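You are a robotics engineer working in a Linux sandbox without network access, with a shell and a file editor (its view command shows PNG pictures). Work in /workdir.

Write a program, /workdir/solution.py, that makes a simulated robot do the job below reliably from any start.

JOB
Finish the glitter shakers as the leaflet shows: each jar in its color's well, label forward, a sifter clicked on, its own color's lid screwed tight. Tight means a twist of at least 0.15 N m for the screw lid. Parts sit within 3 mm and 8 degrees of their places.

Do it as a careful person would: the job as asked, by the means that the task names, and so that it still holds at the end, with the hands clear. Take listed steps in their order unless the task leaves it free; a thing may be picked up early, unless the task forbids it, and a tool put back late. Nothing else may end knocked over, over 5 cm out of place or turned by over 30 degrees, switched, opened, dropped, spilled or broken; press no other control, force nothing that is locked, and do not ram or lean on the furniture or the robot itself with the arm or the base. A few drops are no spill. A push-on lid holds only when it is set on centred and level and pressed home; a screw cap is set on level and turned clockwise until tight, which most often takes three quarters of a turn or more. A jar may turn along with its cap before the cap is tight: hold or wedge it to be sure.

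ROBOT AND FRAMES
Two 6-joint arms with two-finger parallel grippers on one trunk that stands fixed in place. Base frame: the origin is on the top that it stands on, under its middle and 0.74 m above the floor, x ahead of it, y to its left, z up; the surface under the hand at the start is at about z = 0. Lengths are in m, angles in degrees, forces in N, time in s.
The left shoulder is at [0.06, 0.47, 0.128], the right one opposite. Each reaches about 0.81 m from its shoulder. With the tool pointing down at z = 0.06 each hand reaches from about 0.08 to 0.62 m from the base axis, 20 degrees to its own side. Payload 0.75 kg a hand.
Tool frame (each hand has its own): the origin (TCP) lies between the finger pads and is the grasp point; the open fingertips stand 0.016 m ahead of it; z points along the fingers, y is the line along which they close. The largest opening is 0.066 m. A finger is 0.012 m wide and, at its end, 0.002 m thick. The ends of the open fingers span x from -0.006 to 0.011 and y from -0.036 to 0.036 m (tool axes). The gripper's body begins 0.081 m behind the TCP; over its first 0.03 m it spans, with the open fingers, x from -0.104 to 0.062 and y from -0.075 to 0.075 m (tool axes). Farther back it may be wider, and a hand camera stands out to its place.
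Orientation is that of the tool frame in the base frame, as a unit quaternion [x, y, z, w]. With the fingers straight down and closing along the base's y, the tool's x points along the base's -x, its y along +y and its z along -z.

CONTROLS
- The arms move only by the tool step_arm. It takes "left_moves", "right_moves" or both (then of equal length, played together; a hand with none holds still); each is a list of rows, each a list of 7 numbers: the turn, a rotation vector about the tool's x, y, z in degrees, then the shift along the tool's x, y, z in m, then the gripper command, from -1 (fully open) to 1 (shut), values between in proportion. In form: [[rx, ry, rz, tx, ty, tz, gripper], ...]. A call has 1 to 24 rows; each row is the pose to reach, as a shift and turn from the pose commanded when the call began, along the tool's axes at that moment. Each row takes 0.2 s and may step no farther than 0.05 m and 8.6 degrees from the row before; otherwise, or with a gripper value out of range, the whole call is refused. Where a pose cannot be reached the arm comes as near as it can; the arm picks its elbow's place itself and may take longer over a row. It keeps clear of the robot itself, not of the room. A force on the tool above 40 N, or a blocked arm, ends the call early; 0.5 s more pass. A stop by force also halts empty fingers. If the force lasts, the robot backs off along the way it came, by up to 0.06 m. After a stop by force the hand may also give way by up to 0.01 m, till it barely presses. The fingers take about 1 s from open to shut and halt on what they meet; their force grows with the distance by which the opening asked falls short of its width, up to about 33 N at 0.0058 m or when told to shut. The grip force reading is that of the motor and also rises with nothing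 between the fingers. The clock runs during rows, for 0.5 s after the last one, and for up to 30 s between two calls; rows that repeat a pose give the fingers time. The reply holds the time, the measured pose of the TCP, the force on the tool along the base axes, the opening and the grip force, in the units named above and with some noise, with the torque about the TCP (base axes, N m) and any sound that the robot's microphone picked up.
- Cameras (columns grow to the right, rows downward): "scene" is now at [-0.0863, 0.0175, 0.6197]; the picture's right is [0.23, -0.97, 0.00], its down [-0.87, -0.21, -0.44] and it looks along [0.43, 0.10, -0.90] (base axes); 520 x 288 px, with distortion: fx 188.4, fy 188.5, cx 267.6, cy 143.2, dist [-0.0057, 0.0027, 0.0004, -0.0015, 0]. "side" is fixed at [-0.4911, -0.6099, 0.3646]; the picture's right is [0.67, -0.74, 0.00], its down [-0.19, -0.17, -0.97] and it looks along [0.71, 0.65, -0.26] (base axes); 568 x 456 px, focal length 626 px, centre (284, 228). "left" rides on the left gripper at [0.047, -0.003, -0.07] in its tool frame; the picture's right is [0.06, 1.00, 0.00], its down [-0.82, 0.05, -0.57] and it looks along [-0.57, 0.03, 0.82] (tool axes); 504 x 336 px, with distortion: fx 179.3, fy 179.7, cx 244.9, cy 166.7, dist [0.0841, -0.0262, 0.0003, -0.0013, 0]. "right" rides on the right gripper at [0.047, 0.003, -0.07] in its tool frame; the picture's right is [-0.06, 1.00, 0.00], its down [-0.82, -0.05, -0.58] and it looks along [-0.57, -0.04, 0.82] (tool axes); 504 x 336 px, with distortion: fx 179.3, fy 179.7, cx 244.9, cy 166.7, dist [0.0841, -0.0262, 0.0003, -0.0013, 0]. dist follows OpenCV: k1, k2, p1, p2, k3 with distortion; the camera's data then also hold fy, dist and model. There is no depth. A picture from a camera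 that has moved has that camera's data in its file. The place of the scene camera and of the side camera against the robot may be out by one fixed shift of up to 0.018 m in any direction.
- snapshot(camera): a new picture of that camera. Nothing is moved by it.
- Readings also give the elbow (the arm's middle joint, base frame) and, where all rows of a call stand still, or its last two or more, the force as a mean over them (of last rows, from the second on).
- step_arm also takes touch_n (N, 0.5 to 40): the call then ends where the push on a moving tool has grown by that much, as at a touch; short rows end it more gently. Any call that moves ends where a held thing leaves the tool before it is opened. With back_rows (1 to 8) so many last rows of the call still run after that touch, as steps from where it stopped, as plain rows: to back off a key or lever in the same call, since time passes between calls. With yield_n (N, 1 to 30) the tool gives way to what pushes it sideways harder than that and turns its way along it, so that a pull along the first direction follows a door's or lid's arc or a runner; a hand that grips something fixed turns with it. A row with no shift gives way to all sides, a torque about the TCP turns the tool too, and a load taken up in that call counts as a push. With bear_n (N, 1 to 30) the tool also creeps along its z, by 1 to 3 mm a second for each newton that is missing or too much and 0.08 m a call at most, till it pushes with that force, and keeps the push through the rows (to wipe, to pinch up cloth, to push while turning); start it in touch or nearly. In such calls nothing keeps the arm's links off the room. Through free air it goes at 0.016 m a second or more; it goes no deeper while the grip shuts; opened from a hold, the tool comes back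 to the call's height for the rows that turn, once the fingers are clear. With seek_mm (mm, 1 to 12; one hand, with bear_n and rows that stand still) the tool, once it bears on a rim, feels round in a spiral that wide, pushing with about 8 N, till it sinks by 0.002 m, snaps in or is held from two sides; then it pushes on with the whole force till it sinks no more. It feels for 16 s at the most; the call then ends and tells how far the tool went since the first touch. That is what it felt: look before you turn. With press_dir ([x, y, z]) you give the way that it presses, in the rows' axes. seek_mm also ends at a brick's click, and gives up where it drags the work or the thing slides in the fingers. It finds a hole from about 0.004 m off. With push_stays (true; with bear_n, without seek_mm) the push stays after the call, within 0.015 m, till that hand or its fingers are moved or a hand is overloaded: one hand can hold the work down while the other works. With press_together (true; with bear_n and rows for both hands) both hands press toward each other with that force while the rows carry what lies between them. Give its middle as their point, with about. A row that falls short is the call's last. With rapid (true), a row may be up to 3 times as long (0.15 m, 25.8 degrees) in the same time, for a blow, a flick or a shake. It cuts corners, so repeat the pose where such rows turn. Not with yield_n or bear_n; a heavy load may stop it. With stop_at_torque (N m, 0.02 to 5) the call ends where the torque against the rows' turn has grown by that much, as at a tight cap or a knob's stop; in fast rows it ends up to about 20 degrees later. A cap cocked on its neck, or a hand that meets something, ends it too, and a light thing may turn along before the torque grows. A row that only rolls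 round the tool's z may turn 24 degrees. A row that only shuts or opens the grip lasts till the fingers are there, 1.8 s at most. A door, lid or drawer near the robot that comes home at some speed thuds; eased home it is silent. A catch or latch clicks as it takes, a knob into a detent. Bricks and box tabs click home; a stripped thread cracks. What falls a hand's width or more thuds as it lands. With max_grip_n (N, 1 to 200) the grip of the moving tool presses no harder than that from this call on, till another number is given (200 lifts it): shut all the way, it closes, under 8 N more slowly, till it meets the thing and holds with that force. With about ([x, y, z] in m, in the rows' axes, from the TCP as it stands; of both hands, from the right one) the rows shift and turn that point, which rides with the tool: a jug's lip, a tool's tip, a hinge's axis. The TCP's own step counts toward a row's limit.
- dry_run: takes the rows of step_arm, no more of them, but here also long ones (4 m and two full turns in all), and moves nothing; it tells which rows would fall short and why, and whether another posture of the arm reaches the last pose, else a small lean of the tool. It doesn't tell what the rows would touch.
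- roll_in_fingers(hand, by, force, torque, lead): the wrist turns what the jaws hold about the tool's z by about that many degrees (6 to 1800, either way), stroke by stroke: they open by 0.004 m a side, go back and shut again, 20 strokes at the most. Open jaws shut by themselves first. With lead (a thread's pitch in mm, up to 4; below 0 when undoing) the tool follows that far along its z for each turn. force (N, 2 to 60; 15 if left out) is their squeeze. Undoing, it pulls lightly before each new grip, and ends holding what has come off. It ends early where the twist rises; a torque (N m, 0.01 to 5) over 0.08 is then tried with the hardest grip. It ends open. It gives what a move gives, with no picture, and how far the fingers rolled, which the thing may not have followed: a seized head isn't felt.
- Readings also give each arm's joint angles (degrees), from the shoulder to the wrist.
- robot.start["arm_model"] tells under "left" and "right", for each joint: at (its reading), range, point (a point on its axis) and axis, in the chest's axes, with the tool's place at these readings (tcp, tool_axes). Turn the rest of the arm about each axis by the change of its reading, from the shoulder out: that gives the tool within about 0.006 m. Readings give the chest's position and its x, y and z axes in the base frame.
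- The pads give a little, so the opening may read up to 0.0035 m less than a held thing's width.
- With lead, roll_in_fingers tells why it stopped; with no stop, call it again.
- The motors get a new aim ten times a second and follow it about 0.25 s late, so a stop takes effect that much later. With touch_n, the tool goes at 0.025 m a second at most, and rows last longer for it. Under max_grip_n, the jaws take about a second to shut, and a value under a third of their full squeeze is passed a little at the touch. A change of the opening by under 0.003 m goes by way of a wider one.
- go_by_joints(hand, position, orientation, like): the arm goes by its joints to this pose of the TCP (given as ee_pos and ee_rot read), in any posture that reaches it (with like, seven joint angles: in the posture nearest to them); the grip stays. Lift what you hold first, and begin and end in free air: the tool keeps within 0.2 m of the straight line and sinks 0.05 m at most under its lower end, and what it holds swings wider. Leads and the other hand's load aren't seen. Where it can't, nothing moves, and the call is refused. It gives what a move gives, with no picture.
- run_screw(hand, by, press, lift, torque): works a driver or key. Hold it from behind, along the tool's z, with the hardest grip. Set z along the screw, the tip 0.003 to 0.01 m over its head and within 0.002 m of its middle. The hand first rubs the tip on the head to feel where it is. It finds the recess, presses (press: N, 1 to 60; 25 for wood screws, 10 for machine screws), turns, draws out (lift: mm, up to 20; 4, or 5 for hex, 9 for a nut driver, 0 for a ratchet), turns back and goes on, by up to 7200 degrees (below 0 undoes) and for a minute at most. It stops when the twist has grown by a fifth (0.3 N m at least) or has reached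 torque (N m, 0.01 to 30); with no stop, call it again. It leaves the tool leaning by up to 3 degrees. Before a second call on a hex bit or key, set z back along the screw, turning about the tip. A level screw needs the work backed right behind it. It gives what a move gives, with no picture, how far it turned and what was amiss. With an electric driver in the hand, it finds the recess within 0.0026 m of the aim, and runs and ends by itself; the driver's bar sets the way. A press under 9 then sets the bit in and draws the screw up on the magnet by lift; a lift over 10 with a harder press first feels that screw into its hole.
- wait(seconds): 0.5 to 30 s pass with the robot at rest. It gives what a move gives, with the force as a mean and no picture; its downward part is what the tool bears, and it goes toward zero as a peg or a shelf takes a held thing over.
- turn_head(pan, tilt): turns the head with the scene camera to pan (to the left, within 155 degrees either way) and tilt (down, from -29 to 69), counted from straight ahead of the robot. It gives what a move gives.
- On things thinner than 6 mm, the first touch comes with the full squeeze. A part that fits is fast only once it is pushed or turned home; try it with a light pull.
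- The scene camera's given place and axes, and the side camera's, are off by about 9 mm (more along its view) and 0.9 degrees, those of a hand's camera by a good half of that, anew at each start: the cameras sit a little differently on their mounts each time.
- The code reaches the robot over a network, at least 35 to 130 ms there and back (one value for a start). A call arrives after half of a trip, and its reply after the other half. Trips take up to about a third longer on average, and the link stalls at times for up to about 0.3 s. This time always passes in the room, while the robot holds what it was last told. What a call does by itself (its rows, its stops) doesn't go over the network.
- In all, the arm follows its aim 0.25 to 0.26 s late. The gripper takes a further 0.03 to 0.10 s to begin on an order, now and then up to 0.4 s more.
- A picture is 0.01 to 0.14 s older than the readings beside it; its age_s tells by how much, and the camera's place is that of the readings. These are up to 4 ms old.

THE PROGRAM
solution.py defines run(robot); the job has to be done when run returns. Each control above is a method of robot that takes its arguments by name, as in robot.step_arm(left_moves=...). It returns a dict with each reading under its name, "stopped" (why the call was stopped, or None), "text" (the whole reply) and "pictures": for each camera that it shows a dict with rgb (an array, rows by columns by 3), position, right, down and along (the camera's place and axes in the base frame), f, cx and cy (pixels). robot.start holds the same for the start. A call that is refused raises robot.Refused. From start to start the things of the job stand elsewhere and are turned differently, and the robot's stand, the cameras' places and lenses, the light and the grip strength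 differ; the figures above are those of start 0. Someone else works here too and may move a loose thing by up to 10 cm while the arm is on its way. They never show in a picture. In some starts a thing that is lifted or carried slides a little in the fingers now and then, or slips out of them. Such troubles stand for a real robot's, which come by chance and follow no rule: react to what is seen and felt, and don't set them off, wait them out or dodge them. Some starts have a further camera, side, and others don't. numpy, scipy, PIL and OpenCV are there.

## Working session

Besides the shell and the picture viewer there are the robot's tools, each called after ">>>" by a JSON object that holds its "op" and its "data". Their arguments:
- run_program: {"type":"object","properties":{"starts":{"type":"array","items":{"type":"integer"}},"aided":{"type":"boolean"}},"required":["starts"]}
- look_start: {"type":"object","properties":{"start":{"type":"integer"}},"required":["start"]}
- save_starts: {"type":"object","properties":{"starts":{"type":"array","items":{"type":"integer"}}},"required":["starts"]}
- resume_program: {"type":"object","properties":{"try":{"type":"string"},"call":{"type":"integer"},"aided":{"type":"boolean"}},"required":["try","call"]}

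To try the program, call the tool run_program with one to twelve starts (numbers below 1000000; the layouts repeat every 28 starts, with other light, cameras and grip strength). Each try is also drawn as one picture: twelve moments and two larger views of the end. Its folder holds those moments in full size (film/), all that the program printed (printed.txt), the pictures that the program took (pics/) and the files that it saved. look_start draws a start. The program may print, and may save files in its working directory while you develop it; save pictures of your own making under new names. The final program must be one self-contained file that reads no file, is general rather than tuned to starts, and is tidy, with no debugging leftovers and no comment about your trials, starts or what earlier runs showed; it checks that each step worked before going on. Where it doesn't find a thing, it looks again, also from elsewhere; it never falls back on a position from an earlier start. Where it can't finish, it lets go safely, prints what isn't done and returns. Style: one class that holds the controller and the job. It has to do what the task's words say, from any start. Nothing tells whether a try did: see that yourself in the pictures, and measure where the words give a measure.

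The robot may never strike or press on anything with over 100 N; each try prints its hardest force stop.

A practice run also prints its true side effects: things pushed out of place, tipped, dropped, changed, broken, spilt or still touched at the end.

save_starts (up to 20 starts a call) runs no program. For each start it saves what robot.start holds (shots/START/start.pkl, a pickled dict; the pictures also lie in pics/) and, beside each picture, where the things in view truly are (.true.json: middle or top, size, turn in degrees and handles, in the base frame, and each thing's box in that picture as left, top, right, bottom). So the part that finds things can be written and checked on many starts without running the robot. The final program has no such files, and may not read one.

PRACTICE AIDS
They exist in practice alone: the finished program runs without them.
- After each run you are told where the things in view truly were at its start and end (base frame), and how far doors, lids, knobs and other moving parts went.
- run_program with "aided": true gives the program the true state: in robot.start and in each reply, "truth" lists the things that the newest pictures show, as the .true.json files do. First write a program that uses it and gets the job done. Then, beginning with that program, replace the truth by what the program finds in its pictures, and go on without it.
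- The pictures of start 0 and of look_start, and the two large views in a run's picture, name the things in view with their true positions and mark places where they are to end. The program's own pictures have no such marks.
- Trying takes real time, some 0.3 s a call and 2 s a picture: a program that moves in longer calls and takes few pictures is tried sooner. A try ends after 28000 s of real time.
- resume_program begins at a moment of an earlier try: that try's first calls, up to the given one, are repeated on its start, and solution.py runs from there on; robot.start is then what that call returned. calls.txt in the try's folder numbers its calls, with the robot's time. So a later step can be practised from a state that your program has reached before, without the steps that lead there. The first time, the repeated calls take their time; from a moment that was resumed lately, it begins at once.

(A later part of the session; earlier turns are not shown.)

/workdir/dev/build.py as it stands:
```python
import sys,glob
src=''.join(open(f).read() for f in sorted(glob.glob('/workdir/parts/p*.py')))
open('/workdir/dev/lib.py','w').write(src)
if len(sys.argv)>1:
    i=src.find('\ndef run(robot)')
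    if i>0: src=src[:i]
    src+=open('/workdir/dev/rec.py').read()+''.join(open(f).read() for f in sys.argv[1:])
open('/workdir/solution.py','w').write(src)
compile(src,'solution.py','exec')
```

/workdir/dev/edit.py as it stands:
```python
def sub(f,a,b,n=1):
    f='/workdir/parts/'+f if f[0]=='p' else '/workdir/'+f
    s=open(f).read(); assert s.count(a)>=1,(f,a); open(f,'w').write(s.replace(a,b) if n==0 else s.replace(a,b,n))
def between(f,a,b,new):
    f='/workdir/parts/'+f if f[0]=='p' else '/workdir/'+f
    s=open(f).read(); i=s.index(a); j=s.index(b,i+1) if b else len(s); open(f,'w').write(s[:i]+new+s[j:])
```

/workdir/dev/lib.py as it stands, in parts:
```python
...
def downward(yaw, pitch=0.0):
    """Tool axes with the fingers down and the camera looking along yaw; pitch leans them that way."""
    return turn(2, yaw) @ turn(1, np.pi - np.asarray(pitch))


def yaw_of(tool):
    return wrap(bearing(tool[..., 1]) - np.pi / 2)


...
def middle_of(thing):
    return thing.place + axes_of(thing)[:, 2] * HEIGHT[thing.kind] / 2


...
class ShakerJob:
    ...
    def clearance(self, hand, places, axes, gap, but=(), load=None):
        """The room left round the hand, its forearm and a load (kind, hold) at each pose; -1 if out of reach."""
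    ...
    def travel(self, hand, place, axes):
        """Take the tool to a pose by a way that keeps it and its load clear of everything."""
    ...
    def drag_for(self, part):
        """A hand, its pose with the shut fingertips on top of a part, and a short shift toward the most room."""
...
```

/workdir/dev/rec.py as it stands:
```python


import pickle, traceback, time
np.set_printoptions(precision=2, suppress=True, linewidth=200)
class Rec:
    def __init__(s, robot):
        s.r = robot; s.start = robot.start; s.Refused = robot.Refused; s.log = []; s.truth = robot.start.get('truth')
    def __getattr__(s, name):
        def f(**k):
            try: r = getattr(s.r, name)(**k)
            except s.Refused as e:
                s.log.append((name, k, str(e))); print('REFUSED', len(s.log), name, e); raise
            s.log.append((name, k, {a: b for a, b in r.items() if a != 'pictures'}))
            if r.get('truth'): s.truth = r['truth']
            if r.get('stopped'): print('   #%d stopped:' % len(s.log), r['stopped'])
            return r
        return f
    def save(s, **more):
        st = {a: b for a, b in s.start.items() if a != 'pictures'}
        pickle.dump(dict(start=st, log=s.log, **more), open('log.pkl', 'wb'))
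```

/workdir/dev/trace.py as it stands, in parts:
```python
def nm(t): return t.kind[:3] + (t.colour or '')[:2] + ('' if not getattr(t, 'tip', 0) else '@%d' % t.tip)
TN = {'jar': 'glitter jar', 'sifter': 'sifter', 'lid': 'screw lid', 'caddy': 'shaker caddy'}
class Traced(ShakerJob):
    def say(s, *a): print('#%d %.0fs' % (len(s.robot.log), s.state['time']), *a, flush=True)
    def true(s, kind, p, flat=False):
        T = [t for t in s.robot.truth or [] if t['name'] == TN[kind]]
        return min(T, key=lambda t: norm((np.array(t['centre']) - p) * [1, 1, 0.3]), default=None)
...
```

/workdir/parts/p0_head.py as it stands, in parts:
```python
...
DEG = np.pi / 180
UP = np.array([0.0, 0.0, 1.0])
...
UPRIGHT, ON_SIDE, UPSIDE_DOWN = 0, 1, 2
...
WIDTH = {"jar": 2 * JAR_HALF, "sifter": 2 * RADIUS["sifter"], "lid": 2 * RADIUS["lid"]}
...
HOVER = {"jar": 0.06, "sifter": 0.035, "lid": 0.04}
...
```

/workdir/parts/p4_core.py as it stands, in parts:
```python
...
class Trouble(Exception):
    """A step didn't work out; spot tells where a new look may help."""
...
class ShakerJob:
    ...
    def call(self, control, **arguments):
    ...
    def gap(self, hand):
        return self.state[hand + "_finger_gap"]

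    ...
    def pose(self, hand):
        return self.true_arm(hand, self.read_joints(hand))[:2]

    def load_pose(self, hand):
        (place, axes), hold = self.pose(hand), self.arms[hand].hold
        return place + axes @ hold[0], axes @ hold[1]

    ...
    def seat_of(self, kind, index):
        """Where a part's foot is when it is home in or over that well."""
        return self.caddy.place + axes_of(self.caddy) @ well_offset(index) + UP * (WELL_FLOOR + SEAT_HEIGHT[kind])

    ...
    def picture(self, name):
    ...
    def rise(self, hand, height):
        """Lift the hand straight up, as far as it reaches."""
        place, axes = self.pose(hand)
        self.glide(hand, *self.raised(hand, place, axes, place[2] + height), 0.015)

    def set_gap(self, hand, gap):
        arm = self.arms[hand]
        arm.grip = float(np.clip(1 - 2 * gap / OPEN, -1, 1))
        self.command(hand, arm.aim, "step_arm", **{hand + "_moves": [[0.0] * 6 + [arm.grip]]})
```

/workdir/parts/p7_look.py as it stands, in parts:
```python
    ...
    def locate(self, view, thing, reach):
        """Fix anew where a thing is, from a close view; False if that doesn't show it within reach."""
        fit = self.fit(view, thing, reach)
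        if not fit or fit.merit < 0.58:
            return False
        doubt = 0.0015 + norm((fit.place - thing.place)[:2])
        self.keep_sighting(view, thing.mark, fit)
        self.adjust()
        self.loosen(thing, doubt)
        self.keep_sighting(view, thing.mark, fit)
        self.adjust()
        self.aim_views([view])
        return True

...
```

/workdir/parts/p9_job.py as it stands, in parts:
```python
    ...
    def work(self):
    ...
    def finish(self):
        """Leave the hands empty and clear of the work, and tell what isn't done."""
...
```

```bash
cd /workdir; export OMP_NUM_THREADS=1; python3 - <<'E'
exec(open('dev/edit.py').read())
sub('p7_look.py','fit.merit < 0.58:','fit.merit < (0.5 if thing.kind == "jar" or thing.tip == ON_SIDE else 0.58):')
E
cat > dev/drops.py <<'E'

class Dropper(Traced):
    """Test of the recovery: lets parts fall, tilted, once on their way."""
    rng = np.random.default_rng(); dropped = Counter(); dragged = set()
    def deliver(s, hand, index):
        arm = s.arms[hand]; part = arm.load; key = part.kind, index
        if s.state['time'] > LAST: raise SystemExit
        if key in s.dropped or index not in s.which[part.kind] or part.tip: return super().deliver(hand, index)
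        here, axes = s.pose(hand); goal = s.seat_of('jar', index)
        for _ in range(60):
            p = (here + (goal - here) * s.rng.uniform(0.2, 1.0)) * [1, 1, 0] + UP * (s.rng.uniform(0.05, 0.12) + 0.058 * (part.kind == 'jar'))
            a = downward(yaw_of(axes), s.rng.choice([-1, 1]) * s.rng.uniform(15, 45) * DEG)
            if s.clearance(hand, p, a, s.gap(hand), load=(part.kind, arm.hold)) > 0.015: break
        else: return super().deliver(hand, index)
        s.dropped[key] += 1; s.travel(hand, p, a); s.say('DROP', nm(part), s.load_pose(hand)[0] * 1e3)
        arm.load = None; s.set_gap(hand, WIDTH[part.kind] + 0.006); s.call('wait', seconds=.5); arm.load = part; s.set_gap(hand, 0)
    def take(s, part, grip):
        if part.tip and (part.kind, part.tip) not in s.dragged and s.rng.random() < 0.35:
            s.dragged.add((part.kind, part.tip)); d = s.drag_for(part)
            if d: s.drag(part, *d); raise Trouble('test drag', part.place)
        return super().take(part, grip)
    def drag(s, part, hand, place, axes, shift):
        a = s.true(part.kind, middle_of(part)); super().drag(part, hand, place, axes, shift); s.picture(hand); b = s.true(part.kind, middle_of(part))
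        s.say('DRAG', nm(part), shift * 1e3, a and a['centre'], b and (b['centre'], b['tilt']))
    def is_wrong_way_up(s, view, part):
        r = super().is_wrong_way_up(view, part); t = s.true(part.kind, middle_of(part))
        if t and (r or t['tilt'] > 6): s.say('  WAYUP', nm(part), 'wrong' if r else 'right', t['tilt'], (np.array(t['centre']) - middle_of(part)) * 1e3)
        return r
    def screw(s, hand, lid): lid.home = True; s.rise(hand, HOVER['lid'])
    def take_stock(s, views, region):
        super().take_stock(views, region)
        s.say('  truth', [(t['name'][-3:], t['centre'], t['tilt']) for t in s.robot.truth or [] if t['name'] in TN.values() and (t.get('tilt', 0) > 6 or t['name'][-1] == 'r' and t['centre'][2] > .07 and t['name'][-2] == 'a')])
MOST_TROUBLES = 30; LAST = 2200
def main(J):
    try: J.work(); J.finish()
    except SystemExit: pass
    J.notes = [n.split(' ', 1)[1][:40] for n in J.notes if 'slipped' not in n and 'test drag' not in n]
Traced0, Traced = Traced, Dropper
Dropper.which = {'jar': (0, 1, 2), 'sifter': (0, 1, 2, 3), 'lid': (0, 1, 3)}
E
python3 dev/build.py; (SEED=1 python3 dev/plantest.py $(seq 0 13) > tmp/p1.txt 2>&1 & SEED=1 python3 dev/plantest.py $(seq 14 27) > tmp/p2.txt 2>&1; wait); cat tmp/p1.txt tmp/p2.txt | cut -c1-150; python3 dev/build.py dev/trace.py dev/drops.py
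```

```text
0 16 7s 12 lJ lJ lJ rJ rS [lack 3 room 19] lS rS > lS rS > lS lL rL rL > lL rL > lL
1 16 4s 12 lJ lJ lJ lJ lS rS rS rS > lS lL lL rL rL
2 16 5s 12 lJ lJ lJ > rJ lJ > rJ rS rS rS lS > rS rL rL rL rL(p10) > rL
3 16 7s 12 lJ lJ lJ lJ > rJ rS rS lS rS > lS lL rL rL > lL rL(p10) > lL
4 16 6s 12 lJ lJ lJ lJ rS rS rS > lS rS > lS lL rL rL > lL rL > lL
5 15 5s 12 lJ lJ lJ lJ [lack 2 room 17] lS lS rS rS rL rL rL > lL rL > lL
no leaflet 6
6 16 4s 12 rJ lJ lJ lJ > rJ rS rS rS rS > lS rL rL rL rL > lL
7 15 4s 12 lJ lJ lJ lJ(p22)(r0.9) > lJ lS rS rS rS(p22) > lS lL rL rL rL > lL
8 16 7s 12 lJ lJ lJ lJ > rJ rS rS rS > lS rS(p22) > lS rL rL rL > lL rL > lL
9 16 8s 12 lJ lJ lJ lJ rS > lS rS > lS rS > lS rS > lS lL rL > lL rL > lL rL > lL
10 16 7s 12 lJ lJ lJ lJ lS rS > lS rS > lS rS > lS lL rL > lL rL > lL rL > lL
11 16 6s 12 lJ lJ lJ lJ > rJ rS rS lS lS rL rL(p12) > lL rL > lL rL(p10) > rL
12 16 7s 12 lJ lJ lJ lJ(r2.8) lS lS rS rS > lS rL rL > lL rL > lL rL > lL
13 15 10s 12 lJ lJ lJ lJ lS rS(p22) > lS rS > lS rS(p22) > lS lL rL > lL rL(p22) > lL rL > lL
14 16 5s 12 lJ lJ lJ(r0.8) lJ > rJ rS rS rS lS rL rL(r0.9) rL > lL rL(p22) > rL
15 16 8s 12 lJ lJ lJ lJ > rJ rS rS rS > lS rS > lS rL rL rL > lL rL > lL
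16 16 7s 12 lJ lJ lJ lJ rS lS^(r1.2) rS > lS rS(p12) > lS lL rL(r1.0) rL > lL rL > lL
17 16 6s 12 lJ lJ rJ lJ > rJ rS rS rS rS(p32) > lS rL rL rL rL > lL
18 16 8s 12 lJ lJ lJ lJ lS rS > lS rS > lS rS > lS lL rL > lL rL(p22) > lL rL > lL
19 15 4s 12 lJ lJ lJ lJ lS rS rS rS^(r0.9) > lS lL lL lL rL
20 16 7s 12 lJ lJ lJ lJ lS lS(p10) > lS rS > lS rS > lS lL rL > lL rL > lL rL > lL
21 16 7s 12 lJ lJ lJ lJ lS lS rS > lS rS > lS lL rL > lL rL > lL rL > lL
22 16 5s 12 lJ lJ lJ lJ lS lS rS rS > lS lL rL > lL rL > lL rL(p22) > rL
23 15 5s 12 lJ lJ lJ lJ lS rS rS > lS rS > lS lL rL rL > lL rL > lL
24 16 6s 12 lJ lJ lJ lJ lS lS rS rS(p10) > lS lL lL rL(p10) > lL rL > lL
25 16 9s 12 lJ lJ lJ(p10) > rJ lJ > rJ rS rS rS(p10) > rS rS(p32) > lS rL rL rL(r2.2) rL > lL
26 16 7s 12 lJ rJ lJ(p18) > rJ lJ > rJ rS rS lS rS(p22) > rS rL rL rL^(r0.8) rL > lL
27 15 8s 12 lJ lJ rJ(p18) > lJ lJ(p22) > rJ rS rS lS rS > lS rL rL > lL rL > lL rL(p22) > rL
```

>>> {"op": "run_program", "data": {"starts": [196,197,198,199,200,201,202,203,204,205,206,216], "aided": true}}

```text
start 196: the program ran to its end; ended at 2234 s after 1782 calls; force stops 0; side effects: glitter lid white is still touched; picture: runs/016_start196/film.png
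truly, at the start (base frame, m): shaker caddy middle [0.32, 0.065, 0.019], turned -54.0 degrees; glitter jar middle [0.34, 0.409, 0.048], turned 18.0 degrees; glitter jar middle [0.148, 0.268, 0.044], turned 48.0 degrees; glitter jar middle [0.254, 0.306, 0.048], turned -142.0 degrees; glitter jar middle [0.086, 0.04, 0.044], turned 7.0 degrees; sifter middle [0.034, -0.114, 0.005], turned -1.0 degrees; screw lid middle [0.034, -0.264, 0.011], turned -11.0 degrees; sifter middle [0.277, -0.371, 0.005], turned 79.0 degrees; screw lid middle [0.386, -0.196, 0.015], turned 123.0 degrees; sifter middle [0.215, -0.192, 0.009], turned -112.0 degrees; screw lid middle [0.147, -0.029, 0.011], turned 155.0 degrees; sifter middle [0.285, -0.264, 0.009], turned -62.0 degrees; screw lid middle [0.349, -0.277, 0.015], turned 90.0 degrees; shaker leaflet middle [0.57, 0.05, 0.133], turned -90.0 degrees; lid tray middle [0.315, -0.235, 0.005], turned -90.0 degrees; jar tray middle [0.326, 0.348, 0.005], turned -96.0 degrees
truly, at the end (base frame, m): shaker caddy middle [0.32, 0.064, 0.019], turned -54.0 degrees; glitter jar middle [0.257, 0.151, 0.054], turned -54.0 degrees; glitter jar middle [0.299, 0.093, 0.054], turned -53.0 degrees; glitter jar middle [0.341, 0.035, 0.054], turned -54.0 degrees; glitter jar middle [0.381, -0.023, 0.054], turned -54.0 degrees; sifter middle [0.257, 0.151, 0.094], turned -40.0 degrees; screw lid middle [0.257, 0.151, 0.096], turned 13.0 degrees; sifter middle [0.341, 0.035, 0.094], turned -71.0 degrees; screw lid middle [0.274, -0.093, 0.024], turned -61.0 degrees; sifter middle [0.299, 0.093, 0.094], turned -87.0 degrees; screw lid middle [0.341, 0.035, 0.096], turned 172.0 degrees; sifter middle [0.381, -0.023, 0.094], turned 58.0 degrees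; screw lid middle [0.215, -0.187, 0.026], turned -172.0 degrees; lid tray middle [0.315, -0.235, 0.005], turned -90.0 degrees; shaker leaflet middle [0.57, 0.05, 0.133], turned -90.0 degrees; teal t-shirt middle [0.393, -0.47, 0.032], its own corners (two of the hem, then the upper outer ends) [[0.314, -0.475, 0.001], [0.386, -0.466, 0.001], [0.443, -0.569, 0.001], [0.338, -0.394, 0.001]], the middle of its top edge [0.477, -0.493, 0.005], 20% lying open
10 home; the purple jar didn't go into its well; the fingers didn't get a good hold of th

start 197: the program ran to its end; ended at 2270 s after 1633 calls; force stops 0; side effects: glitter sifter is still touched; picture: runs/016_start197/film.png
truly, at the start (base frame, m): shaker caddy middle [0.249, 0.051, 0.019], turned -179.0 degrees; glitter jar middle [0.316, 0.15, 0.044], turned 139.0 degrees; glitter jar middle [0.12, 0.28, 0.044], turned -65.0 degrees; glitter jar middle [0.259, 0.333, 0.048], turned 169.0 degrees; glitter jar middle [0.42, 0.288, 0.044], turned 129.0 degrees; sifter middle [0.289, -0.33, 0.009], turned -65.0 degrees; screw lid middle [0.247, -0.078, 0.011], turned 148.0 degrees; sifter middle [0.066, -0.071, 0.005], turned -7.0 degrees; screw lid middle [-0.001, -0.205, 0.011], turned 147.0 degrees; sifter middle [0.099, -0.184, 0.005], turned 6.0 degrees; screw lid middle [0.342, -0.263, 0.015], turned 101.0 degrees; sifter middle [0.278, -0.22, 0.009], turned -157.0 degrees; screw lid middle [0.146, -0.064, 0.011], turned -156.0 degrees; shaker leaflet middle [0.52, 0.0, 0.133], turned -90.0 degrees; jar tray middle [0.26, 0.285, 0.005], turned -90.0 degrees; lid tray middle [0.265, -0.285, 0.005], turned -90.0 degrees
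truly, at the end (base frame, m): shaker caddy middle [0.298, 0.088, 0.019], turned -169.0 degrees; glitter jar middle [0.403, 0.109, 0.054], turned -168.0 degrees; glitter jar middle [0.332, 0.096, 0.054], turned -169.0 degrees; glitter jar middle [0.261, 0.081, 0.054], turned -169.0 degrees; glitter jar middle [0.191, 0.067, 0.054], turned -169.0 degrees; sifter middle [0.203, -0.065, 0.005], turned 110.0 degrees; screw lid middle [0.247, -0.078, 0.011], turned 148.0 degrees; sifter middle [0.06, -0.124, 0.02], turned -100.0 degrees; screw lid middle [-0.001, -0.205, 0.011], turned 147.0 degrees; sifter middle [0.261, 0.081, 0.094], turned -117.0 degrees; screw lid middle [0.342, -0.263, 0.015], turned 101.0 degrees; sifter middle [0.191, 0.067, 0.094], turned -169.0 degrees; screw lid middle [0.141, -0.07, 0.011], turned -157.0 degrees; lid tray middle [0.265, -0.285, 0.005], turned -90.0 degrees
6 home; the jar isn't where it was; something is in the way of the jar; something is in the way of the jar; the green jar didn't go into its well; the jar isn't where it was; the sifter isn't where it was

start 198: the program ran to its end; ended at 2213 s after 1687 calls; force stops 0; side effects: glitter sifter is still touched; picture: runs/016_start198/film.png
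truly, at the start (base frame, m): shaker caddy middle [0.295, -0.052, 0.019], turned 1.0 degrees; glitter jar middle [0.315, 0.291, 0.048], turned 89.0 degrees; glitter jar middle [0.169, 0.248, 0.044], turned -105.0 degrees; glitter jar middle [0.445, 0.105, 0.044], turned -176.0 degrees; glitter jar middle [0.505, 0.378, 0.044], turned 67.0 degrees; sifter middle [0.241, -0.216, 0.009], turned 132.0 degrees; screw lid middle [0.083, -0.124, 0.011], turned 151.0 degrees; sifter middle [0.276, 0.135, 0.005], turned -35.0 degrees; screw lid middle [0.163, -0.181, 0.011], turned -95.0 degrees; sifter middle [0.451, -0.31, 0.009], turned -113.0 degrees; screw lid middle [0.326, -0.206, 0.015], turned 121.0 degrees; sifter middle [0.458, -0.243, 0.009], turned -76.0 degrees; screw lid middle [0.634, -0.279, 0.011], turned 158.0 degrees; teal t-shirt middle [0.443, -0.47, 0.032], its own corners (two of the hem, then the upper outer ends) [[0.364, -0.475, 0.001], [0.436, -0.466, 0.001], [0.493, -0.569, 0.001], [0.388, -0.394, 0.001]], the middle of its top edge [0.527, -0.493, 0.005], 20% lying open; shaker leaflet middle [0.62, 0.045, 0.133], turned -90.0 degrees; lid tray middle [0.365, -0.235, 0.005], turned -90.0 degrees
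truly, at the end (base frame, m): shaker caddy middle [0.295, -0.052, 0.019], turned 1.0 degrees; glitter jar middle [0.186, -0.052, 0.054], turned 1.0 degrees; glitter jar middle [0.258, -0.051, 0.054], turned 1.0 degrees; glitter jar middle [0.332, -0.051, 0.054], turned 0.0 degrees; glitter jar middle [0.404, -0.05, 0.054], turned 2.0 degrees; sifter middle [0.258, -0.051, 0.094], turned -121.0 degrees; screw lid middle [0.083, -0.124, 0.011], turned 151.0 degrees; sifter middle [0.332, -0.051, 0.094], turned -2.0 degrees; screw lid middle [0.163, -0.181, 0.011], turned -95.0 degrees; sifter middle [0.055, -0.222, 0.021], turned 55.0 degrees; screw lid middle [0.323, -0.209, 0.015], turned 122.0 degrees; sifter middle [0.186, -0.052, 0.094], turned -105.0 degrees; screw lid middle [0.634, -0.279, 0.011], turned 158.0 degrees; lid tray middle [0.362, -0.236, 0.005], turned -90.0 degrees
7 home; the jar isn't where it was; the jar isn't where it was; the fingers didn't get a good hold of th; the jar isn't where it was; the sifter isn't where it was

start 199: the program ran to its end; ended at 2196 s after 1717 calls; force stops 0; side effects: none; picture: runs/016_start199/film.png
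truly, at the start (base frame, m): shaker caddy middle [0.328, 0.067, 0.019], turned -90.0 degrees; glitter jar middle [0.503, 0.398, 0.044], turned 57.0 degrees; glitter jar middle [0.275, 0.499, 0.044], turned -10.0 degrees; glitter jar middle [0.223, 0.326, 0.044], turned -112.0 degrees; glitter jar middle [0.352, 0.486, 0.044], turned -75.0 degrees; sifter middle [0.474, -0.311, 0.009], turned 22.0 degrees; screw lid middle [0.237, -0.032, 0.011], turned 130.0 degrees; sifter middle [0.193, 0.059, 0.005], turned -39.0 degrees; screw lid middle [0.182, -0.11, 0.011], turned -64.0 degrees; sifter middle [0.478, -0.243, 0.009], turned -11.0 degrees; screw lid middle [0.108, -0.109, 0.011], turned 122.0 degrees; sifter middle [0.551, -0.267, 0.005], turned 160.0 degrees; screw lid middle [0.457, -0.014, 0.011], turned -23.0 degrees; lid tray middle [0.365, -0.235, 0.005], turned -90.0 degrees; jar tray middle [0.36, 0.335, 0.005], turned -90.0 degrees; shaker leaflet middle [0.62, 0.05, 0.133], turned -90.0 degrees
truly, at the end (base frame, m): shaker caddy middle [0.328, 0.067, 0.019], turned -90.0 degrees; glitter jar middle [0.329, 0.173, 0.054], turned -90.0 degrees; glitter jar middle [0.329, 0.102, 0.054], turned -90.0 degrees; glitter jar middle [0.329, 0.032, 0.054], turned -90.0 degrees; glitter jar middle [0.33, -0.041, 0.054], turned -90.0 degrees; sifter middle [0.329, 0.032, 0.094], turned 110.0 degrees; screw lid middle [0.329, 0.173, 0.096], turned 94.0 degrees; sifter middle [0.329, 0.173, 0.094], turned -86.0 degrees; screw lid middle [0.329, 0.102, 0.096], turned -96.0 degrees; sifter middle [0.33, -0.041, 0.094], turned 142.0 degrees; screw lid middle [0.329, 0.032, 0.096], turned 141.0 degrees; sifter middle [0.329, 0.102, 0.094], turned 174.0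 degrees; screw lid middle [0.33, -0.041, 0.096], turned 15.0 degrees; purple sock middle [0.063, -0.79, 0.004], its own corners (two of the hem, then the upper outer ends) [[0.162, -0.683, 0.005], [0.009, -0.752, 0.005], [-0.002, -0.927, 0.006], [0.055, -0.927, 0.007]], the middle of its top edge [0.081, -0.767, 0.001], 100% lying open; purple sock middle [0.283, -0.79, 0.004], its own corners (two of the hem, then the upper outer ends) [[0.382, -0.682, 0.005], [0.229, -0.752, 0.005], [0.218, -0.927, 0.006], [0.275, -0.927, 0.007]], the middle of its top edge [0.301, -0.767, 0.001], 100% lying open; teal t-shirt middle [0.443, -0.47, 0.032], its own corners (two of the hem, then the upper outer ends) [[0.364, -0.475, 0.001], [0.436, -0.466, 0.001], [0.493, -0.569, 0.001], [0.388, -0.394, 0.001]], the middle of its top edge [0.527, -0.493, 0.005], 20% lying open
12 home; the jar isn't where it was

start 200: the program ran to its end; ended at 2221 s after 1524 calls; force stops 0; side effects: glitter sifter is still touched; picture: runs/016_start200/film.png
truly, at the start (base frame, m): shaker caddy middle [0.294, 0.07, 0.019], turned 50.0 degrees; glitter jar middle [0.399, 0.5, 0.044], turned -180.0 degrees; glitter jar middle [0.436, 0.265, 0.048], turned -55.0 degrees; glitter jar middle [0.45, 0.371, 0.048], turned -176.0 degrees; glitter jar middle [0.233, 0.332, 0.044], turned 160.0 degrees; sifter middle [0.391, -0.163, 0.009], turned -56.0 degrees; screw lid middle [0.359, -0.242, 0.015], turned -92.0 degrees; sifter middle [0.244, -0.298, 0.009], turned -8.0 degrees; screw lid middle [0.471, 0.084, 0.011], turned -28.0 degrees; sifter middle [0.118, -0.208, 0.005], turned 139.0 degrees; screw lid middle [0.469, -0.086, 0.011], turned 55.0 degrees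; sifter middle [0.573, -0.313, 0.005], turned 157.0 degrees; screw lid middle [0.436, -0.266, 0.015], turned 44.0 degrees; lid tray middle [0.365, -0.235, 0.005], turned -90.0 degrees; shaker leaflet middle [0.62, 0.05, 0.133], turned -90.0 degrees; jar tray middle [0.396, 0.331, 0.005], turned -90.0 degrees
truly, at the end (base frame, m): shaker caddy middle [0.294, 0.07, 0.019], turned 50.0 degrees; glitter jar middle [0.226, -0.013, 0.054], turned 51.0 degrees; glitter jar middle [0.341, 0.102, 0.068], turned -19.0 degrees; glitter jar middle [0.222, 0.239, 0.044], turned -54.0 degrees; glitter jar middle [0.365, 0.154, 0.054], turned 52.0 degrees; sifter middle [0.39, -0.164, 0.023], turned -56.0 degrees; screw lid middle [0.359, -0.242, 0.015], turned -91.0 degrees; sifter middle [0.244, -0.298, 0.009], turned -8.0 degrees; screw lid middle [0.471, 0.084, 0.011], turned -28.0 degrees; sifter middle [0.132, -0.209, 0.005], turned -177.0 degrees; screw lid middle [0.469, -0.086, 0.011], turned 55.0 degrees; screw lid middle [0.436, -0.266, 0.015], turned 44.0 degrees; lid tray middle [0.365, -0.235, 0.005], turned -90.0 degrees; shaker leaflet middle [0.62, 0.05, 0.133], turned -90.0 degrees; teal t-shirt middle [0.443, -0.471, 0.032], its own corners (two of the hem, then the upper outer ends) [[0.364, -0.475, 0.001], [0.436, -0.467, 0.001], [0.492, -0.569, 0.001], [0.388, -0.394, 0.001]], the middle of its top edge [0.527, -0.493, 0.005], 20% lying open
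2 home; the jar isn't where it was; the jar isn't where it was; the jar isn't where it was; no hand could get at the jar; the caddy isn't where it was; the caddy isn't where it was; the caddy isn't where it was; the caddy isn't where it was; the caddy isn't where it was; no hand could get at the jar; no hand could get at the jar; the caddy isn't where it was; the caddy isn't where it was; the caddy isn't

start 201: the program ran to its end; ended at 2211 s after 1610 calls; force stops 0; side effects: glitter lid purple is still touched; picture: runs/016_start201/film.png
truly, at the start (base frame, m): shaker caddy middle [0.28, 0.05, 0.019], turned -90.0 degrees; glitter jar middle [0.329, 0.354, 0.048], turned 33.0 degrees; glitter jar middle [0.186, 0.083, 0.044], turned -160.0 degrees; glitter jar middle [0.094, 0.126, 0.044], turned -95.0 degrees; glitter jar middle [0.369, 0.132, 0.044], turned -108.0 degrees; sifter middle [0.054, -0.102, 0.005], turned 73.0 degrees; screw lid middle [0.206, -0.201, 0.015], turned 155.0 degrees; sifter middle [0.179, -0.03, 0.005], turned -23.0 degrees; screw lid middle [0.366, -0.251, 0.015], turned -65.0 degrees; sifter middle [0.378, -0.072, 0.005], turned 142.0 degrees; screw lid middle [0.138, -0.121, 0.011], turned 77.0 degrees; sifter middle [0.425, 0.051, 0.005], turned -33.0 degrees; screw lid middle [0.285, -0.279, 0.015], turned 68.0 degrees; lid tray middle [0.315, -0.235, 0.005], turned -90.0 degrees; teal t-shirt middle [0.393, -0.471, 0.032], its own corners (two of the hem, then the upper outer ends) [[0.314, -0.475, 0.001], [0.386, -0.467, 0.001], [0.442, -0.569, 0.001], [0.338, -0.394, 0.001]], the middle of its top edge [0.477, -0.493, 0.005], 20% lying open; shaker leaflet middle [0.57, 0.05, 0.133],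 turned -90.0 degrees
truly, at the end (base frame, m): shaker caddy middle [0.28, 0.05, 0.019], turned -90.0 degrees; glitter jar middle [0.44, 0.22, 0.028], turned 148.0 degrees; glitter jar middle [0.281, 0.085, 0.054], turned -90.0 degrees; glitter jar middle [0.281, 0.013, 0.054], turned -90.0 degrees; glitter jar middle [0.281, -0.058, 0.054], turned -90.0 degrees; sifter middle [0.281, -0.058, 0.094], turned 13.0 degrees; screw lid middle [0.206, -0.201, 0.015], turned 155.0 degrees; sifter middle [0.21, -0.055, 0.005], turned 106.0 degrees; screw lid middle [0.366, -0.251, 0.015], turned -65.0 degrees; sifter middle [0.281, 0.013, 0.094], turned 75.0 degrees; screw lid middle [0.067, -0.153, 0.011], turned 70.0 degrees; sifter middle [0.281, 0.085, 0.094], turned -44.0 degrees; screw lid middle [0.285, -0.28, 0.029], turned 67.0 degrees; lid tray middle [0.315, -0.235, 0.005], turned -90.0 degrees; teal t-shirt middle [0.393, -0.471, 0.032], its own corners (two of the hem, then the upper outer ends) [[0.314, -0.475, 0.001], [0.386, -0.467, 0.001], [0.442, -0.569, 0.001], [0.338, -0.394, 0.001]], the middle of its top edge [0.477, -0.493, 0.005], 20% lying open; shaker leaflet middle [0.57, 0.05, 0.133], turned -90.0 degrees
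6 home; the jar isn't where it was; the sifter didn't click onto the purple

start 202: the program ran to its end; ended at 2220 s after 1606 calls; force stops 0; side effects: glitter lid purple is still touched; picture: runs/016_start202/film.png
truly, at the start (base frame, m): shaker caddy middle [0.318, -0.038, 0.019], turned -86.0 degrees; glitter jar middle [0.118, -0.06, 0.044], turned -30.0 degrees; glitter jar middle [0.223, 0.245, 0.044], turned 26.0 degrees; glitter jar middle [0.408, 0.284, 0.048], turned 96.0 degrees; glitter jar middle [0.134, 0.172, 0.044], turned -172.0 degrees; sifter middle [0.211, -0.035, 0.005], turned -18.0 degrees; screw lid middle [0.21, -0.159, 0.011], turned 162.0 degrees; sifter middle [0.25, -0.295, 0.009], turned -62.0 degrees; screw lid middle [0.336, -0.367, 0.015], turned -19.0 degrees; sifter middle [0.42, -0.346, 0.009], turned -147.0 degrees; screw lid middle [0.558, -0.385, 0.011], turned -170.0 degrees; sifter middle [0.256, -0.46, 0.005], turned -103.0 degrees; screw lid middle [0.466, -0.166, 0.011], turned 99.0 degrees; lid tray middle [0.356, -0.337, 0.005], turned -88.0 degrees; jar tray middle [0.385, 0.252, 0.005], turned -86.0 degrees; shaker leaflet middle [0.62, -0.05, 0.133], turned -90.0 degrees
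truly, at the end (base frame, m): shaker caddy middle [0.318, -0.038, 0.019], turned -86.0 degrees; glitter jar middle [0.31, 0.069, 0.054], turned -85.0 degrees; glitter jar middle [0.315, -0.001, 0.054], turned -87.0 degrees; glitter jar middle [0.38, 0.306, 0.032], turned 49.0 degrees; glitter jar middle [0.326, -0.145, 0.054], turned -84.0 degrees; sifter middle [0.31, 0.069, 0.094], turned 27.0 degrees; screw lid middle [0.21, -0.159, 0.011], turned 162.0 degrees; sifter middle [0.326, -0.145, 0.094], turned -62.0 degrees; screw lid middle [0.336, -0.367, 0.015], turned -19.0 degrees; sifter middle [0.315, -0.001, 0.094], turned -71.0 degrees; screw lid middle [0.558, -0.385, 0.011], turned -170.0 degrees; sifter middle [0.268, -0.36, 0.009], turned -110.0 degrees; screw lid middle [0.466, -0.166, 0.025], turned 99.0 degrees; shaker leaflet middle [0.62, -0.05, 0.133], turned -90.0 degrees; lid tray middle [0.356, -0.337, 0.005], turned -88.0 degrees; teal t-shirt middle [0.443, -0.57, 0.032], its own corners (two of the hem, then the upper outer ends) [[0.364, -0.575, 0.001], [0.436, -0.566, 0.001], [0.493, -0.669, 0.001], [0.388, -0.494, 0.001]], the middle of its top edge [0.527, -0.593, 0.005], 20% lying open
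6 home; the left hand finds no clear way; the jar isn't where it was; the jar isn't where it was; no hand could get at the jar; no hand could get at the jar; no hand could get at the jar; no hand could get at the jar; no hand could get at the jar; no hand could get at the jar; no hand could get at the jar

start 203: the program ran to its end; ended at 2364 s after 1660 calls; force stops 0; side effects: glitter sifter is still touched; picture: runs/016_start203/film.png
truly, at the start (base frame, m): shaker caddy middle [0.232, 0.064, 0.019], turned -86.0 degrees; glitter jar middle [0.343, 0.415, 0.048], turned -92.0 degrees; glitter jar middle [0.269, 0.352, 0.048], turned 87.0 degrees; glitter jar middle [0.324, 0.178, 0.044], turned 94.0 degrees; glitter jar middle [0.141, 0.358, 0.044], turned -81.0 degrees; sifter middle [0.099, -0.331, 0.005], turned 65.0 degrees; screw lid middle [0.018, -0.21, 0.011], turned -59.0 degrees; sifter middle [0.2, -0.356, 0.005], turned -39.0 degrees; screw lid middle [0.473, -0.274, 0.011], turned 55.0 degrees; sifter middle [0.148, -0.228, 0.009], turned 101.0 degrees; screw lid middle [0.092, -0.087, 0.011], turned 119.0 degrees; sifter middle [0.356, -0.004, 0.005], turned 96.0 degrees; screw lid middle [0.303, -0.31, 0.015], turned -45.0 degrees; teal t-shirt middle [0.343, -0.471, 0.032], its own corners (two of the hem, then the upper outer ends) [[0.264, -0.475, 0.001], [0.336, -0.467, 0.001], [0.392, -0.569, 0.001], [0.288, -0.394, 0.001]], the middle of its top edge [0.427, -0.493, 0.005], 20% lying open; shaker leaflet middle [0.526, 0.091, 0.133], turned -91.0 degrees; lid tray middle [0.265, -0.235, 0.005], turned -90.0 degrees
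truly, at the end (base frame, m): shaker caddy middle [0.232, 0.063, 0.019], turned -86.0 degrees; glitter jar middle [0.224, 0.17, 0.054], turned -86.0 degrees; glitter jar middle [0.229, 0.098, 0.054], turned -85.0 degrees; glitter jar middle [0.31, 0.075, 0.036], turned 82.0 degrees; glitter jar middle [0.24, -0.045, 0.054], turned -87.0 degrees; sifter middle [0.146, -0.046, 0.005], turned 56.0 degrees; screw lid middle [0.018, -0.21, 0.011], turned -59.0 degrees; sifter middle [0.217, -0.116, 0.005], turned -40.0 degrees; screw lid middle [0.473, -0.274, 0.011], turned 55.0 degrees; sifter middle [0.136, -0.168, 0.025], turned 123.0 degrees; screw lid middle [0.092, -0.087, 0.011], turned 119.0 degrees; sifter middle [0.24, -0.045, 0.094], turned 112.0 degrees; screw lid middle [0.302, -0.309, 0.015], turned -45.0 degrees; lid tray middle [0.264, -0.235, 0.005], turned -90.0 degrees; teal t-shirt middle [0.343, -0.471, 0.032], its own corners (two of the hem, then the upper outer ends) [[0.264, -0.475, 0.001], [0.336, -0.467, 0.001], [0.392, -0.569, 0.001], [0.288, -0.394, 0.001]], the middle of its top edge [0.427, -0.493, 0.005], 20% lying open
4 home; the jar isn't where it was

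start 204: the program ran to its end; ended at 2272 s after 1717 calls; force stops 0; side effects: glitter lid pink is still touched; picture: runs/016_start204/film.png
truly, at the start (base frame, m): shaker caddy middle [0.33, 0.05, 0.019], turned -90.0 degrees; glitter jar middle [0.335, 0.501, 0.044], turned 82.0 degrees; glitter jar middle [0.474, 0.163, 0.044], turned 155.0 degrees; glitter jar middle [0.374, 0.307, 0.048], turned -37.0 degrees; glitter jar middle [0.193, 0.278, 0.044], turned 34.0 degrees; sifter middle [0.473, -0.055, 0.005], turned 171.0 degrees; screw lid middle [0.088, -0.275, 0.011], turned 51.0 degrees; sifter middle [0.168, -0.027, 0.005], turned -97.0 degrees; screw lid middle [0.286, -0.305, 0.015], turned 15.0 degrees; sifter middle [0.638, -0.208, 0.005], turned 74.0 degrees; screw lid middle [0.392, -0.214, 0.015], turned 13.0 degrees; sifter middle [0.414, -0.096, 0.005], turned -101.0 degrees; screw lid middle [0.256, -0.201, 0.015], turned 7.0 degrees; lid tray middle [0.365, -0.235, 0.005], turned -90.0 degrees; jar tray middle [0.36, 0.335, 0.005], turned -90.0 degrees; shaker leaflet middle [0.627, 0.061, 0.133], turned -90.0 degrees
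truly, at the end (base frame, m): shaker caddy middle [0.33, 0.049, 0.019], turned -90.0 degrees; glitter jar middle [0.33, 0.157, 0.054], turned -89.0 degrees; glitter jar middle [0.33, 0.086, 0.054], turned -89.0 degrees; glitter jar middle [0.331, 0.013, 0.054], turned -90.0 degrees; glitter jar middle [0.331, -0.057, 0.054], turned -90.0 degrees; sifter middle [0.331, -0.057, 0.094], turned -173.0 degrees; screw lid middle [0.249, 0.062, 0.026], turned -90.0 degrees; sifter middle [0.33, 0.157, 0.094], turned -1.0 degrees; screw lid middle [0.286, -0.305, 0.015], turned 15.0 degrees; sifter middle [0.33, 0.086, 0.094], turned -15.0 degrees; screw lid middle [0.331, 0.013, 0.096], turned 124.0 degrees; sifter middle [0.331, 0.013, 0.094], turned -178.0 degrees; screw lid middle [0.517, -0.109, 0.022], turned -179.0 degrees; purple sock middle [0.063, -0.79, 0.004], its own corners (two of the hem, then the upper outer ends) [[0.162, -0.683, 0.005], [0.009, -0.752, 0.005], [-0.002, -0.927, 0.006], [0.055, -0.927, 0.007]], the middle of its top edge [0.081, -0.767, 0.001], 100% lying open; purple sock middle [0.283, -0.79, 0.004], its own corners (two of the hem, then the upper outer ends) [[0.382, -0.682, 0.005], [0.229, -0.752, 0.005], [0.218, -0.927, 0.006], [0.275, -0.927, 0.007]], the middle of its top edge [0.301, -0.767, 0.001], 100% lying open; jar tray middle [0.358, 0.347, 0.005], turned -93.0 degrees
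9 home; the fingers didn't get a good hold of th; the jar isn't where it was; the green jar didn't go into its well; the fingers didn't get a good hold of th

start 205: the program ran to its end; ended at 2209 s after 1687 calls; force stops 0; side effects: glitter sifter is still touched; picture: runs/016_start205/film.png
truly, at the start (base frame, m): shaker caddy middle [0.244, 0.133, 0.019], turned 156.0 degrees; glitter jar middle [0.222, 0.439, 0.053], turned 3.0 degrees; glitter jar middle [0.264, 0.458, 0.048], turned 8.0 degrees; glitter jar middle [0.299, 0.358, 0.048], turned -149.0 degrees; glitter jar middle [0.435, 0.302, 0.044], turned -15.0 degrees; sifter middle [0.405, -0.033, 0.005], turned 39.0 degrees; screw lid middle [0.205, -0.345, 0.011], turned 178.0 degrees; sifter middle [0.428, -0.207, 0.009], turned 86.0 degrees; screw lid middle [0.323, -0.027, 0.011], turned 112.0 degrees; sifter middle [0.519, -0.253, 0.005], turned 111.0 degrees; screw lid middle [0.271, -0.182, 0.015], turned -6.0 degrees; sifter middle [0.297, -0.119, 0.009], turned -109.0 degrees; screw lid middle [0.344, -0.192, 0.015], turned 99.0 degrees; lid tray middle [0.315, -0.185, 0.005], turned -90.0 degrees; shaker leaflet middle [0.57, 0.1, 0.133], turned -90.0 degrees; teal t-shirt middle [0.393, -0.42, 0.032], its own corners (two of the hem, then the upper outer ends) [[0.314, -0.425, 0.001], [0.386, -0.416, 0.001], [0.443, -0.519, 0.001], [0.338, -0.344, 0.001]], the middle of its top edge [0.477, -0.443, 0.005], 20% lying open
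truly, at the end (base frame, m): shaker caddy middle [0.244, 0.133, 0.019], turned 156.0 degrees; glitter jar middle [0.343, 0.089, 0.054], turned 157.0 degrees; glitter jar middle [0.277, 0.118, 0.054], turned 156.0 degrees; glitter jar middle [0.211, 0.147, 0.054], turned 156.0 degrees; glitter jar middle [0.146, 0.177, 0.054], turned 157.0 degrees; sifter middle [0.125, 0.08, 0.031], turned -146.0 degrees; screw lid middle [0.205, -0.345, 0.011], turned 178.0 degrees; sifter middle [0.343, 0.089, 0.094], turned -76.0 degrees; screw lid middle [0.323, -0.027, 0.011], turned 112.0 degrees; sifter middle [0.277, 0.118, 0.094], turned -127.0 degrees; screw lid middle [0.272, -0.181, 0.015], turned -6.0 degrees; sifter middle [0.146, 0.177, 0.094], turned -180.0 degrees; screw lid middle [0.345, -0.191, 0.015], turned 99.0 degrees; purple sock middle [0.233, -0.74, 0.004], its own corners (two of the hem, then the upper outer ends) [[0.332, -0.632, 0.005], [0.179, -0.702, 0.005], [0.168, -0.877, 0.006], [0.225, -0.877, 0.007]], the middle of its top edge [0.251, -0.717, 0.001], 100% lying open; purple sock middle [0.013, -0.74, 0.004], its own corners (two of the hem, then the upper outer ends) [[0.112, -0.633, 0.005], [-0.041, -0.702, 0.005], [-0.052, -0.877, 0.006], [0.005, -0.877, 0.007]], the middle of its top edge [0.031, -0.717, 0.001], 100% lying open; lid tray middle [0.316, -0.184, 0.005], turned -90.0 degrees
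7 home; the fingers met something on their way d; something is in the way of the sifter; something is in the way of the sifter; no hand could get at the sifter; no hand could get at the sifter; the right arm was stopped: stopped (righ

start 206: the program ran to its end; ended at 2533 s after 1906 calls; force stops 0; side effects: glitter lid white is still touched; picture: runs/016_start206/film.png
truly, at the start (base frame, m): shaker caddy middle [0.233, 0.102, 0.019], turned -5.0 degrees; glitter jar middle [0.299, 0.251, 0.048], turned -155.0 degrees; glitter jar middle [0.313, 0.517, 0.044], turned -20.0 degrees; glitter jar middle [0.175, 0.324, 0.044], turned 164.0 degrees; glitter jar middle [0.446, 0.37, 0.044], turned -62.0 degrees; sifter middle [0.251, -0.295, 0.009], turned -40.0 degrees; screw lid middle [0.381, -0.081, 0.011], turned 134.0 degrees; sifter middle [0.576, -0.274, 0.005], turned 23.0 degrees; screw lid middle [0.268, -0.058, 0.011], turned 61.0 degrees; sifter middle [0.181, -0.04, 0.005], turned 122.0 degrees; screw lid middle [0.138, -0.13, 0.011], turned 25.0 degrees; sifter middle [0.515, -0.219, 0.005], turned -94.0 degrees; screw lid middle [0.409, -0.302, 0.015], turned -163.0 degrees; lid tray middle [0.315, -0.235, 0.005], turned -90.0 degrees; jar tray middle [0.32, 0.313, 0.005], turned -86.0 degrees; shaker leaflet middle [0.57, 0.05, 0.133], turned -90.0 degrees
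truly, at the end (base frame, m): shaker caddy middle [0.233, 0.102, 0.019], turned -5.0 degrees; glitter jar middle [0.124, 0.11, 0.054], turned -5.0 degrees; glitter jar middle [0.198, 0.104, 0.054], turned -4.0 degrees; glitter jar middle [0.268, 0.098, 0.054], turned -4.0 degrees; glitter jar middle [0.34, 0.092, 0.054], turned -5.0 degrees; sifter middle [0.268, 0.098, 0.094], turned -109.0 degrees; screw lid middle [0.381, -0.081, 0.011], turned 134.0 degrees; sifter middle [0.179, -0.003, 0.018], turned 22.0 degrees; screw lid middle [0.269, -0.059, 0.025], turned 60.0 degrees; sifter middle [0.198, 0.104, 0.094], turned 115.0 degrees; screw lid middle [0.138, -0.13, 0.011], turned 25.0 degrees; sifter middle [0.34, 0.092, 0.094], turned 99.0 degrees; screw lid middle [0.409, -0.302, 0.015], turned -163.0 degrees; lid tray middle [0.315, -0.235, 0.005], turned -90.0 degrees; purple sock middle [0.233, -0.79, 0.004], its own corners (two of the hem, then the upper outer ends) [[0.332, -0.682, 0.005], [0.179, -0.752, 0.005], [0.168, -0.927, 0.006], [0.225, -0.927, 0.007]], the middle of its top edge [0.251, -0.767, 0.001], 100% lying open; purple sock middle [0.013, -0.79, 0.004], its own corners (two of the hem, then the upper outer ends) [[0.112, -0.683, 0.005], [-0.041, -0.752, 0.005], [-0.052, -0.927, 0.006], [0.005, -0.927, 0.007]], the middle of its top edge [0.031, -0.767, 0.001], 100% lying open
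7 home; the pink jar didn't go into its well; no hand could get at the jar; no hand could get at the jar; the fingers met something on their way d; the sifter isn't where it was

start 216: the program ran to its end; ended at 2269 s after 1667 calls; force stops 0; side effects: glitter sifter is still touched; picture: runs/016_start216/film.png
truly, at the start (base frame, m): shaker caddy middle [0.191, 0.147, 0.019], turned -178.0 degrees; glitter jar middle [0.308, 0.395, 0.048], turned 162.0 degrees; glitter jar middle [0.413, 0.171, 0.044], turned 70.0 degrees; glitter jar middle [0.42, 0.299, 0.048], turned 88.0 degrees; glitter jar middle [0.406, 0.016, 0.044], turned 83.0 degrees; sifter middle [0.468, 0.026, 0.005], turned -72.0 degrees; screw lid middle [0.222, -0.106, 0.011], turned -145.0 degrees; sifter middle [0.465, -0.076, 0.005], turned 18.0 degrees; screw lid middle [0.557, -0.237, 0.011], turned 111.0 degrees; sifter middle [0.163, 0.049, 0.005], turned -68.0 degrees; screw lid middle [0.276, -0.211, 0.015], turned 5.0 degrees; sifter middle [0.222, -0.192, 0.01], turned 0.0 degrees; screw lid middle [0.292, -0.048, 0.011], turned 95.0 degrees; lid tray middle [0.365, -0.235, 0.005], turned -90.0 degrees; shaker leaflet middle [0.627, 0.055, 0.133], turned -90.0 degrees; jar tray middle [0.36, 0.36, 0.005], turned -97.0 degrees
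truly, at the end (base frame, m): shaker caddy middle [0.191, 0.147, 0.019], turned -178.0 degrees; glitter jar middle [0.299, 0.15, 0.054], turned -179.0 degrees; glitter jar middle [0.251, 0.227, 0.037], turned -7.0 degrees; glitter jar middle [0.154, 0.145, 0.054], turned -180.0 degrees; glitter jar middle [0.082, 0.142, 0.054], turned -178.0 degrees; sifter middle [0.219, 0.144, 0.027], turned -100.0 degrees; screw lid middle [0.222, -0.106, 0.011], turned -145.0 degrees; sifter middle [0.41, 0.07, 0.016], turned -103.0 degrees; screw lid middle [0.557, -0.237, 0.011], turned 111.0 degrees; sifter middle [0.154, 0.145, 0.094], turned -69.0 degrees; screw lid middle [0.357, -0.261, 0.015], turned 4.0 degrees; sifter middle [0.222, -0.192, 0.01], turned 0.0 degrees; screw lid middle [0.292, -0.048, 0.011], turned 95.0 degrees; shaker leaflet middle [0.627, 0.055, 0.133], turned -90.0 degrees; purple sock middle [0.063, -0.79, 0.004], its own corners (two of the hem, then the upper outer ends) [[0.162, -0.683, 0.005], [0.009, -0.752, 0.005], [-0.002, -0.927, 0.006], [0.055, -0.927, 0.007]], the middle of its top edge [0.081, -0.767, 0.001], 100% lying open; purple sock middle [0.283, -0.79, 0.004], its own corners (two of the hem, then the upper outer ends) [[0.382, -0.682, 0.005], [0.229, -0.752, 0.005], [0.218, -0.927, 0.006], [0.275, -0.927, 0.007]], the middle of its top edge [0.301, -0.767, 0.001], 100% lying open
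4 home; something is in the way of the jar; a sifter is stuck fast on a tray's rim
```

```bash
cd /workdir; export OMP_NUM_THREADS=1; python3 dev/build.py; cp -r parts parts_016; grep -h -E "DRAG" runs/016_*/out.txt | cut -c1-150; echo; grep -h WAYUP runs/016_*/out.txt | awk '{print $4,$5,$6}' | sed 's/lid[a-z][a-z]/lid/' | sort | uniq -c | sort -k2,2 -k3,3 -k4,4n | tr '\n' ';'
```

```text
#895 1118s DRAG jarpi@1 [-24.75  24.75   0.  ] [0.388, 0.287, 0.028] ([0.365, 0.307, 0.025], 90)
#1745 2182s DRAG lidwh@1 [-13.39  32.34   0.  ] [0.297, -0.109, 0.022] ([0.276, -0.09, 0.011], 0)
#242 331s DRAG jarpi@1 [-32.34  13.39   0.  ] [0.322, 0.04, 0.021] ([0.294, 0.052, 0.021], 90)
#1511 1988s DRAG sif@2 [-32.34  13.39   0.  ] [0.374, -0.121, 0.01] ([0.352, -0.113, 0.015], 134)
#1588 2088s DRAG sif@1 [24.75 24.75  0.  ] [0.05, -0.242, 0.018] ([0.084, -0.239, 0.005], 180)
#484 675s DRAG jarwh@1 [-13.39 -32.34   0.  ] [0.264, 0.057, 0.059] ([0.254, 0.025, 0.059], 90)
#377 547s DRAG jarpi@1 [35.  0.  0.] [0.112, 0.017, 0.021] ([0.136, 0.022, 0.021], 90)
#441 632s DRAG jarwh@1 [ -0. -35.   0.] [0.223, 0.145, 0.059] ([0.226, 0.111, 0.059], 90)
#328 465s DRAG jarpi@1 [-35.   0.   0.] [0.367, 0.228, 0.026] ([0.368, 0.226, 0.025], 90)
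#387 501s DRAG jarpi@1 [ 13.39 -32.34   0.  ] [0.33, 0.136, 0.059] ([0.346, 0.107, 0.059], 90)
#1406 1853s DRAG sif [ 24.75 -24.75   0.  ] [0.479, -0.13, 0.005] ([0.495, -0.143, 0.012], 153)
#1451 1911s DRAG sif@2 [ 24.75 -24.75   0.  ] [0.495, -0.143, 0.012] ([0.514, -0.164, 0.005], 180)
#1524 2007s DRAG sif@1 [24.75 24.75  0.  ] [0.06, -0.163, 0.017] ([0.071, -0.15, 0.005], 0)
#550 703s DRAG jarwh@1 [-24.75  24.75   0.  ] [0.19, 0.171, 0.021] ([0.167, 0.192, 0.021], 90)
#584 748s DRAG jarwh@1 [-24.75  24.75   0.  ] [0.167, 0.192, 0.021] ([0.146, 0.213, 0.021], 90)
#1569 2057s DRAG sif@1 [ 0. 35.  0.] [0.198, 0.104, 0.094] ([0.198, 0.104, 0.094], 0)
#504 688s DRAG jarpi@1 [-35.   0.   0.] [0.17, 0.258, 0.021] ([0.137, 0.254, 0.021], 90)
#1619 2200s DRAG sif@2 [-32.34 -13.39   0.  ] [0.429, 0.078, 0.005] ([0.409, 0.072, 0.007], 174)

      1 jargr@1 right 86;     10 jargr@1 right 90;      1 jargr@1 right 101;      1 jarpi right 15;     19 jarpi@1 right 90;     13 jarwh@1 right 90;      1 jarwh@1 right 100;      2 lid wrong 180;      1 lid@1 right 90;      2 lid@2 right 180;      1 sif right 11;      1 sif right 23;      1 sif wrong 134;      1 sif wrong 153;      1 sif wrong 161;      1 sif wrong 169;      1 sif wrong 174;      9 sif wrong 180;      5 sif@1 right 90;      1 sif@2 right 134;      2 sif@2 right 169;      1 sif@2 right 174;      5 sif@2 right 180;
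```

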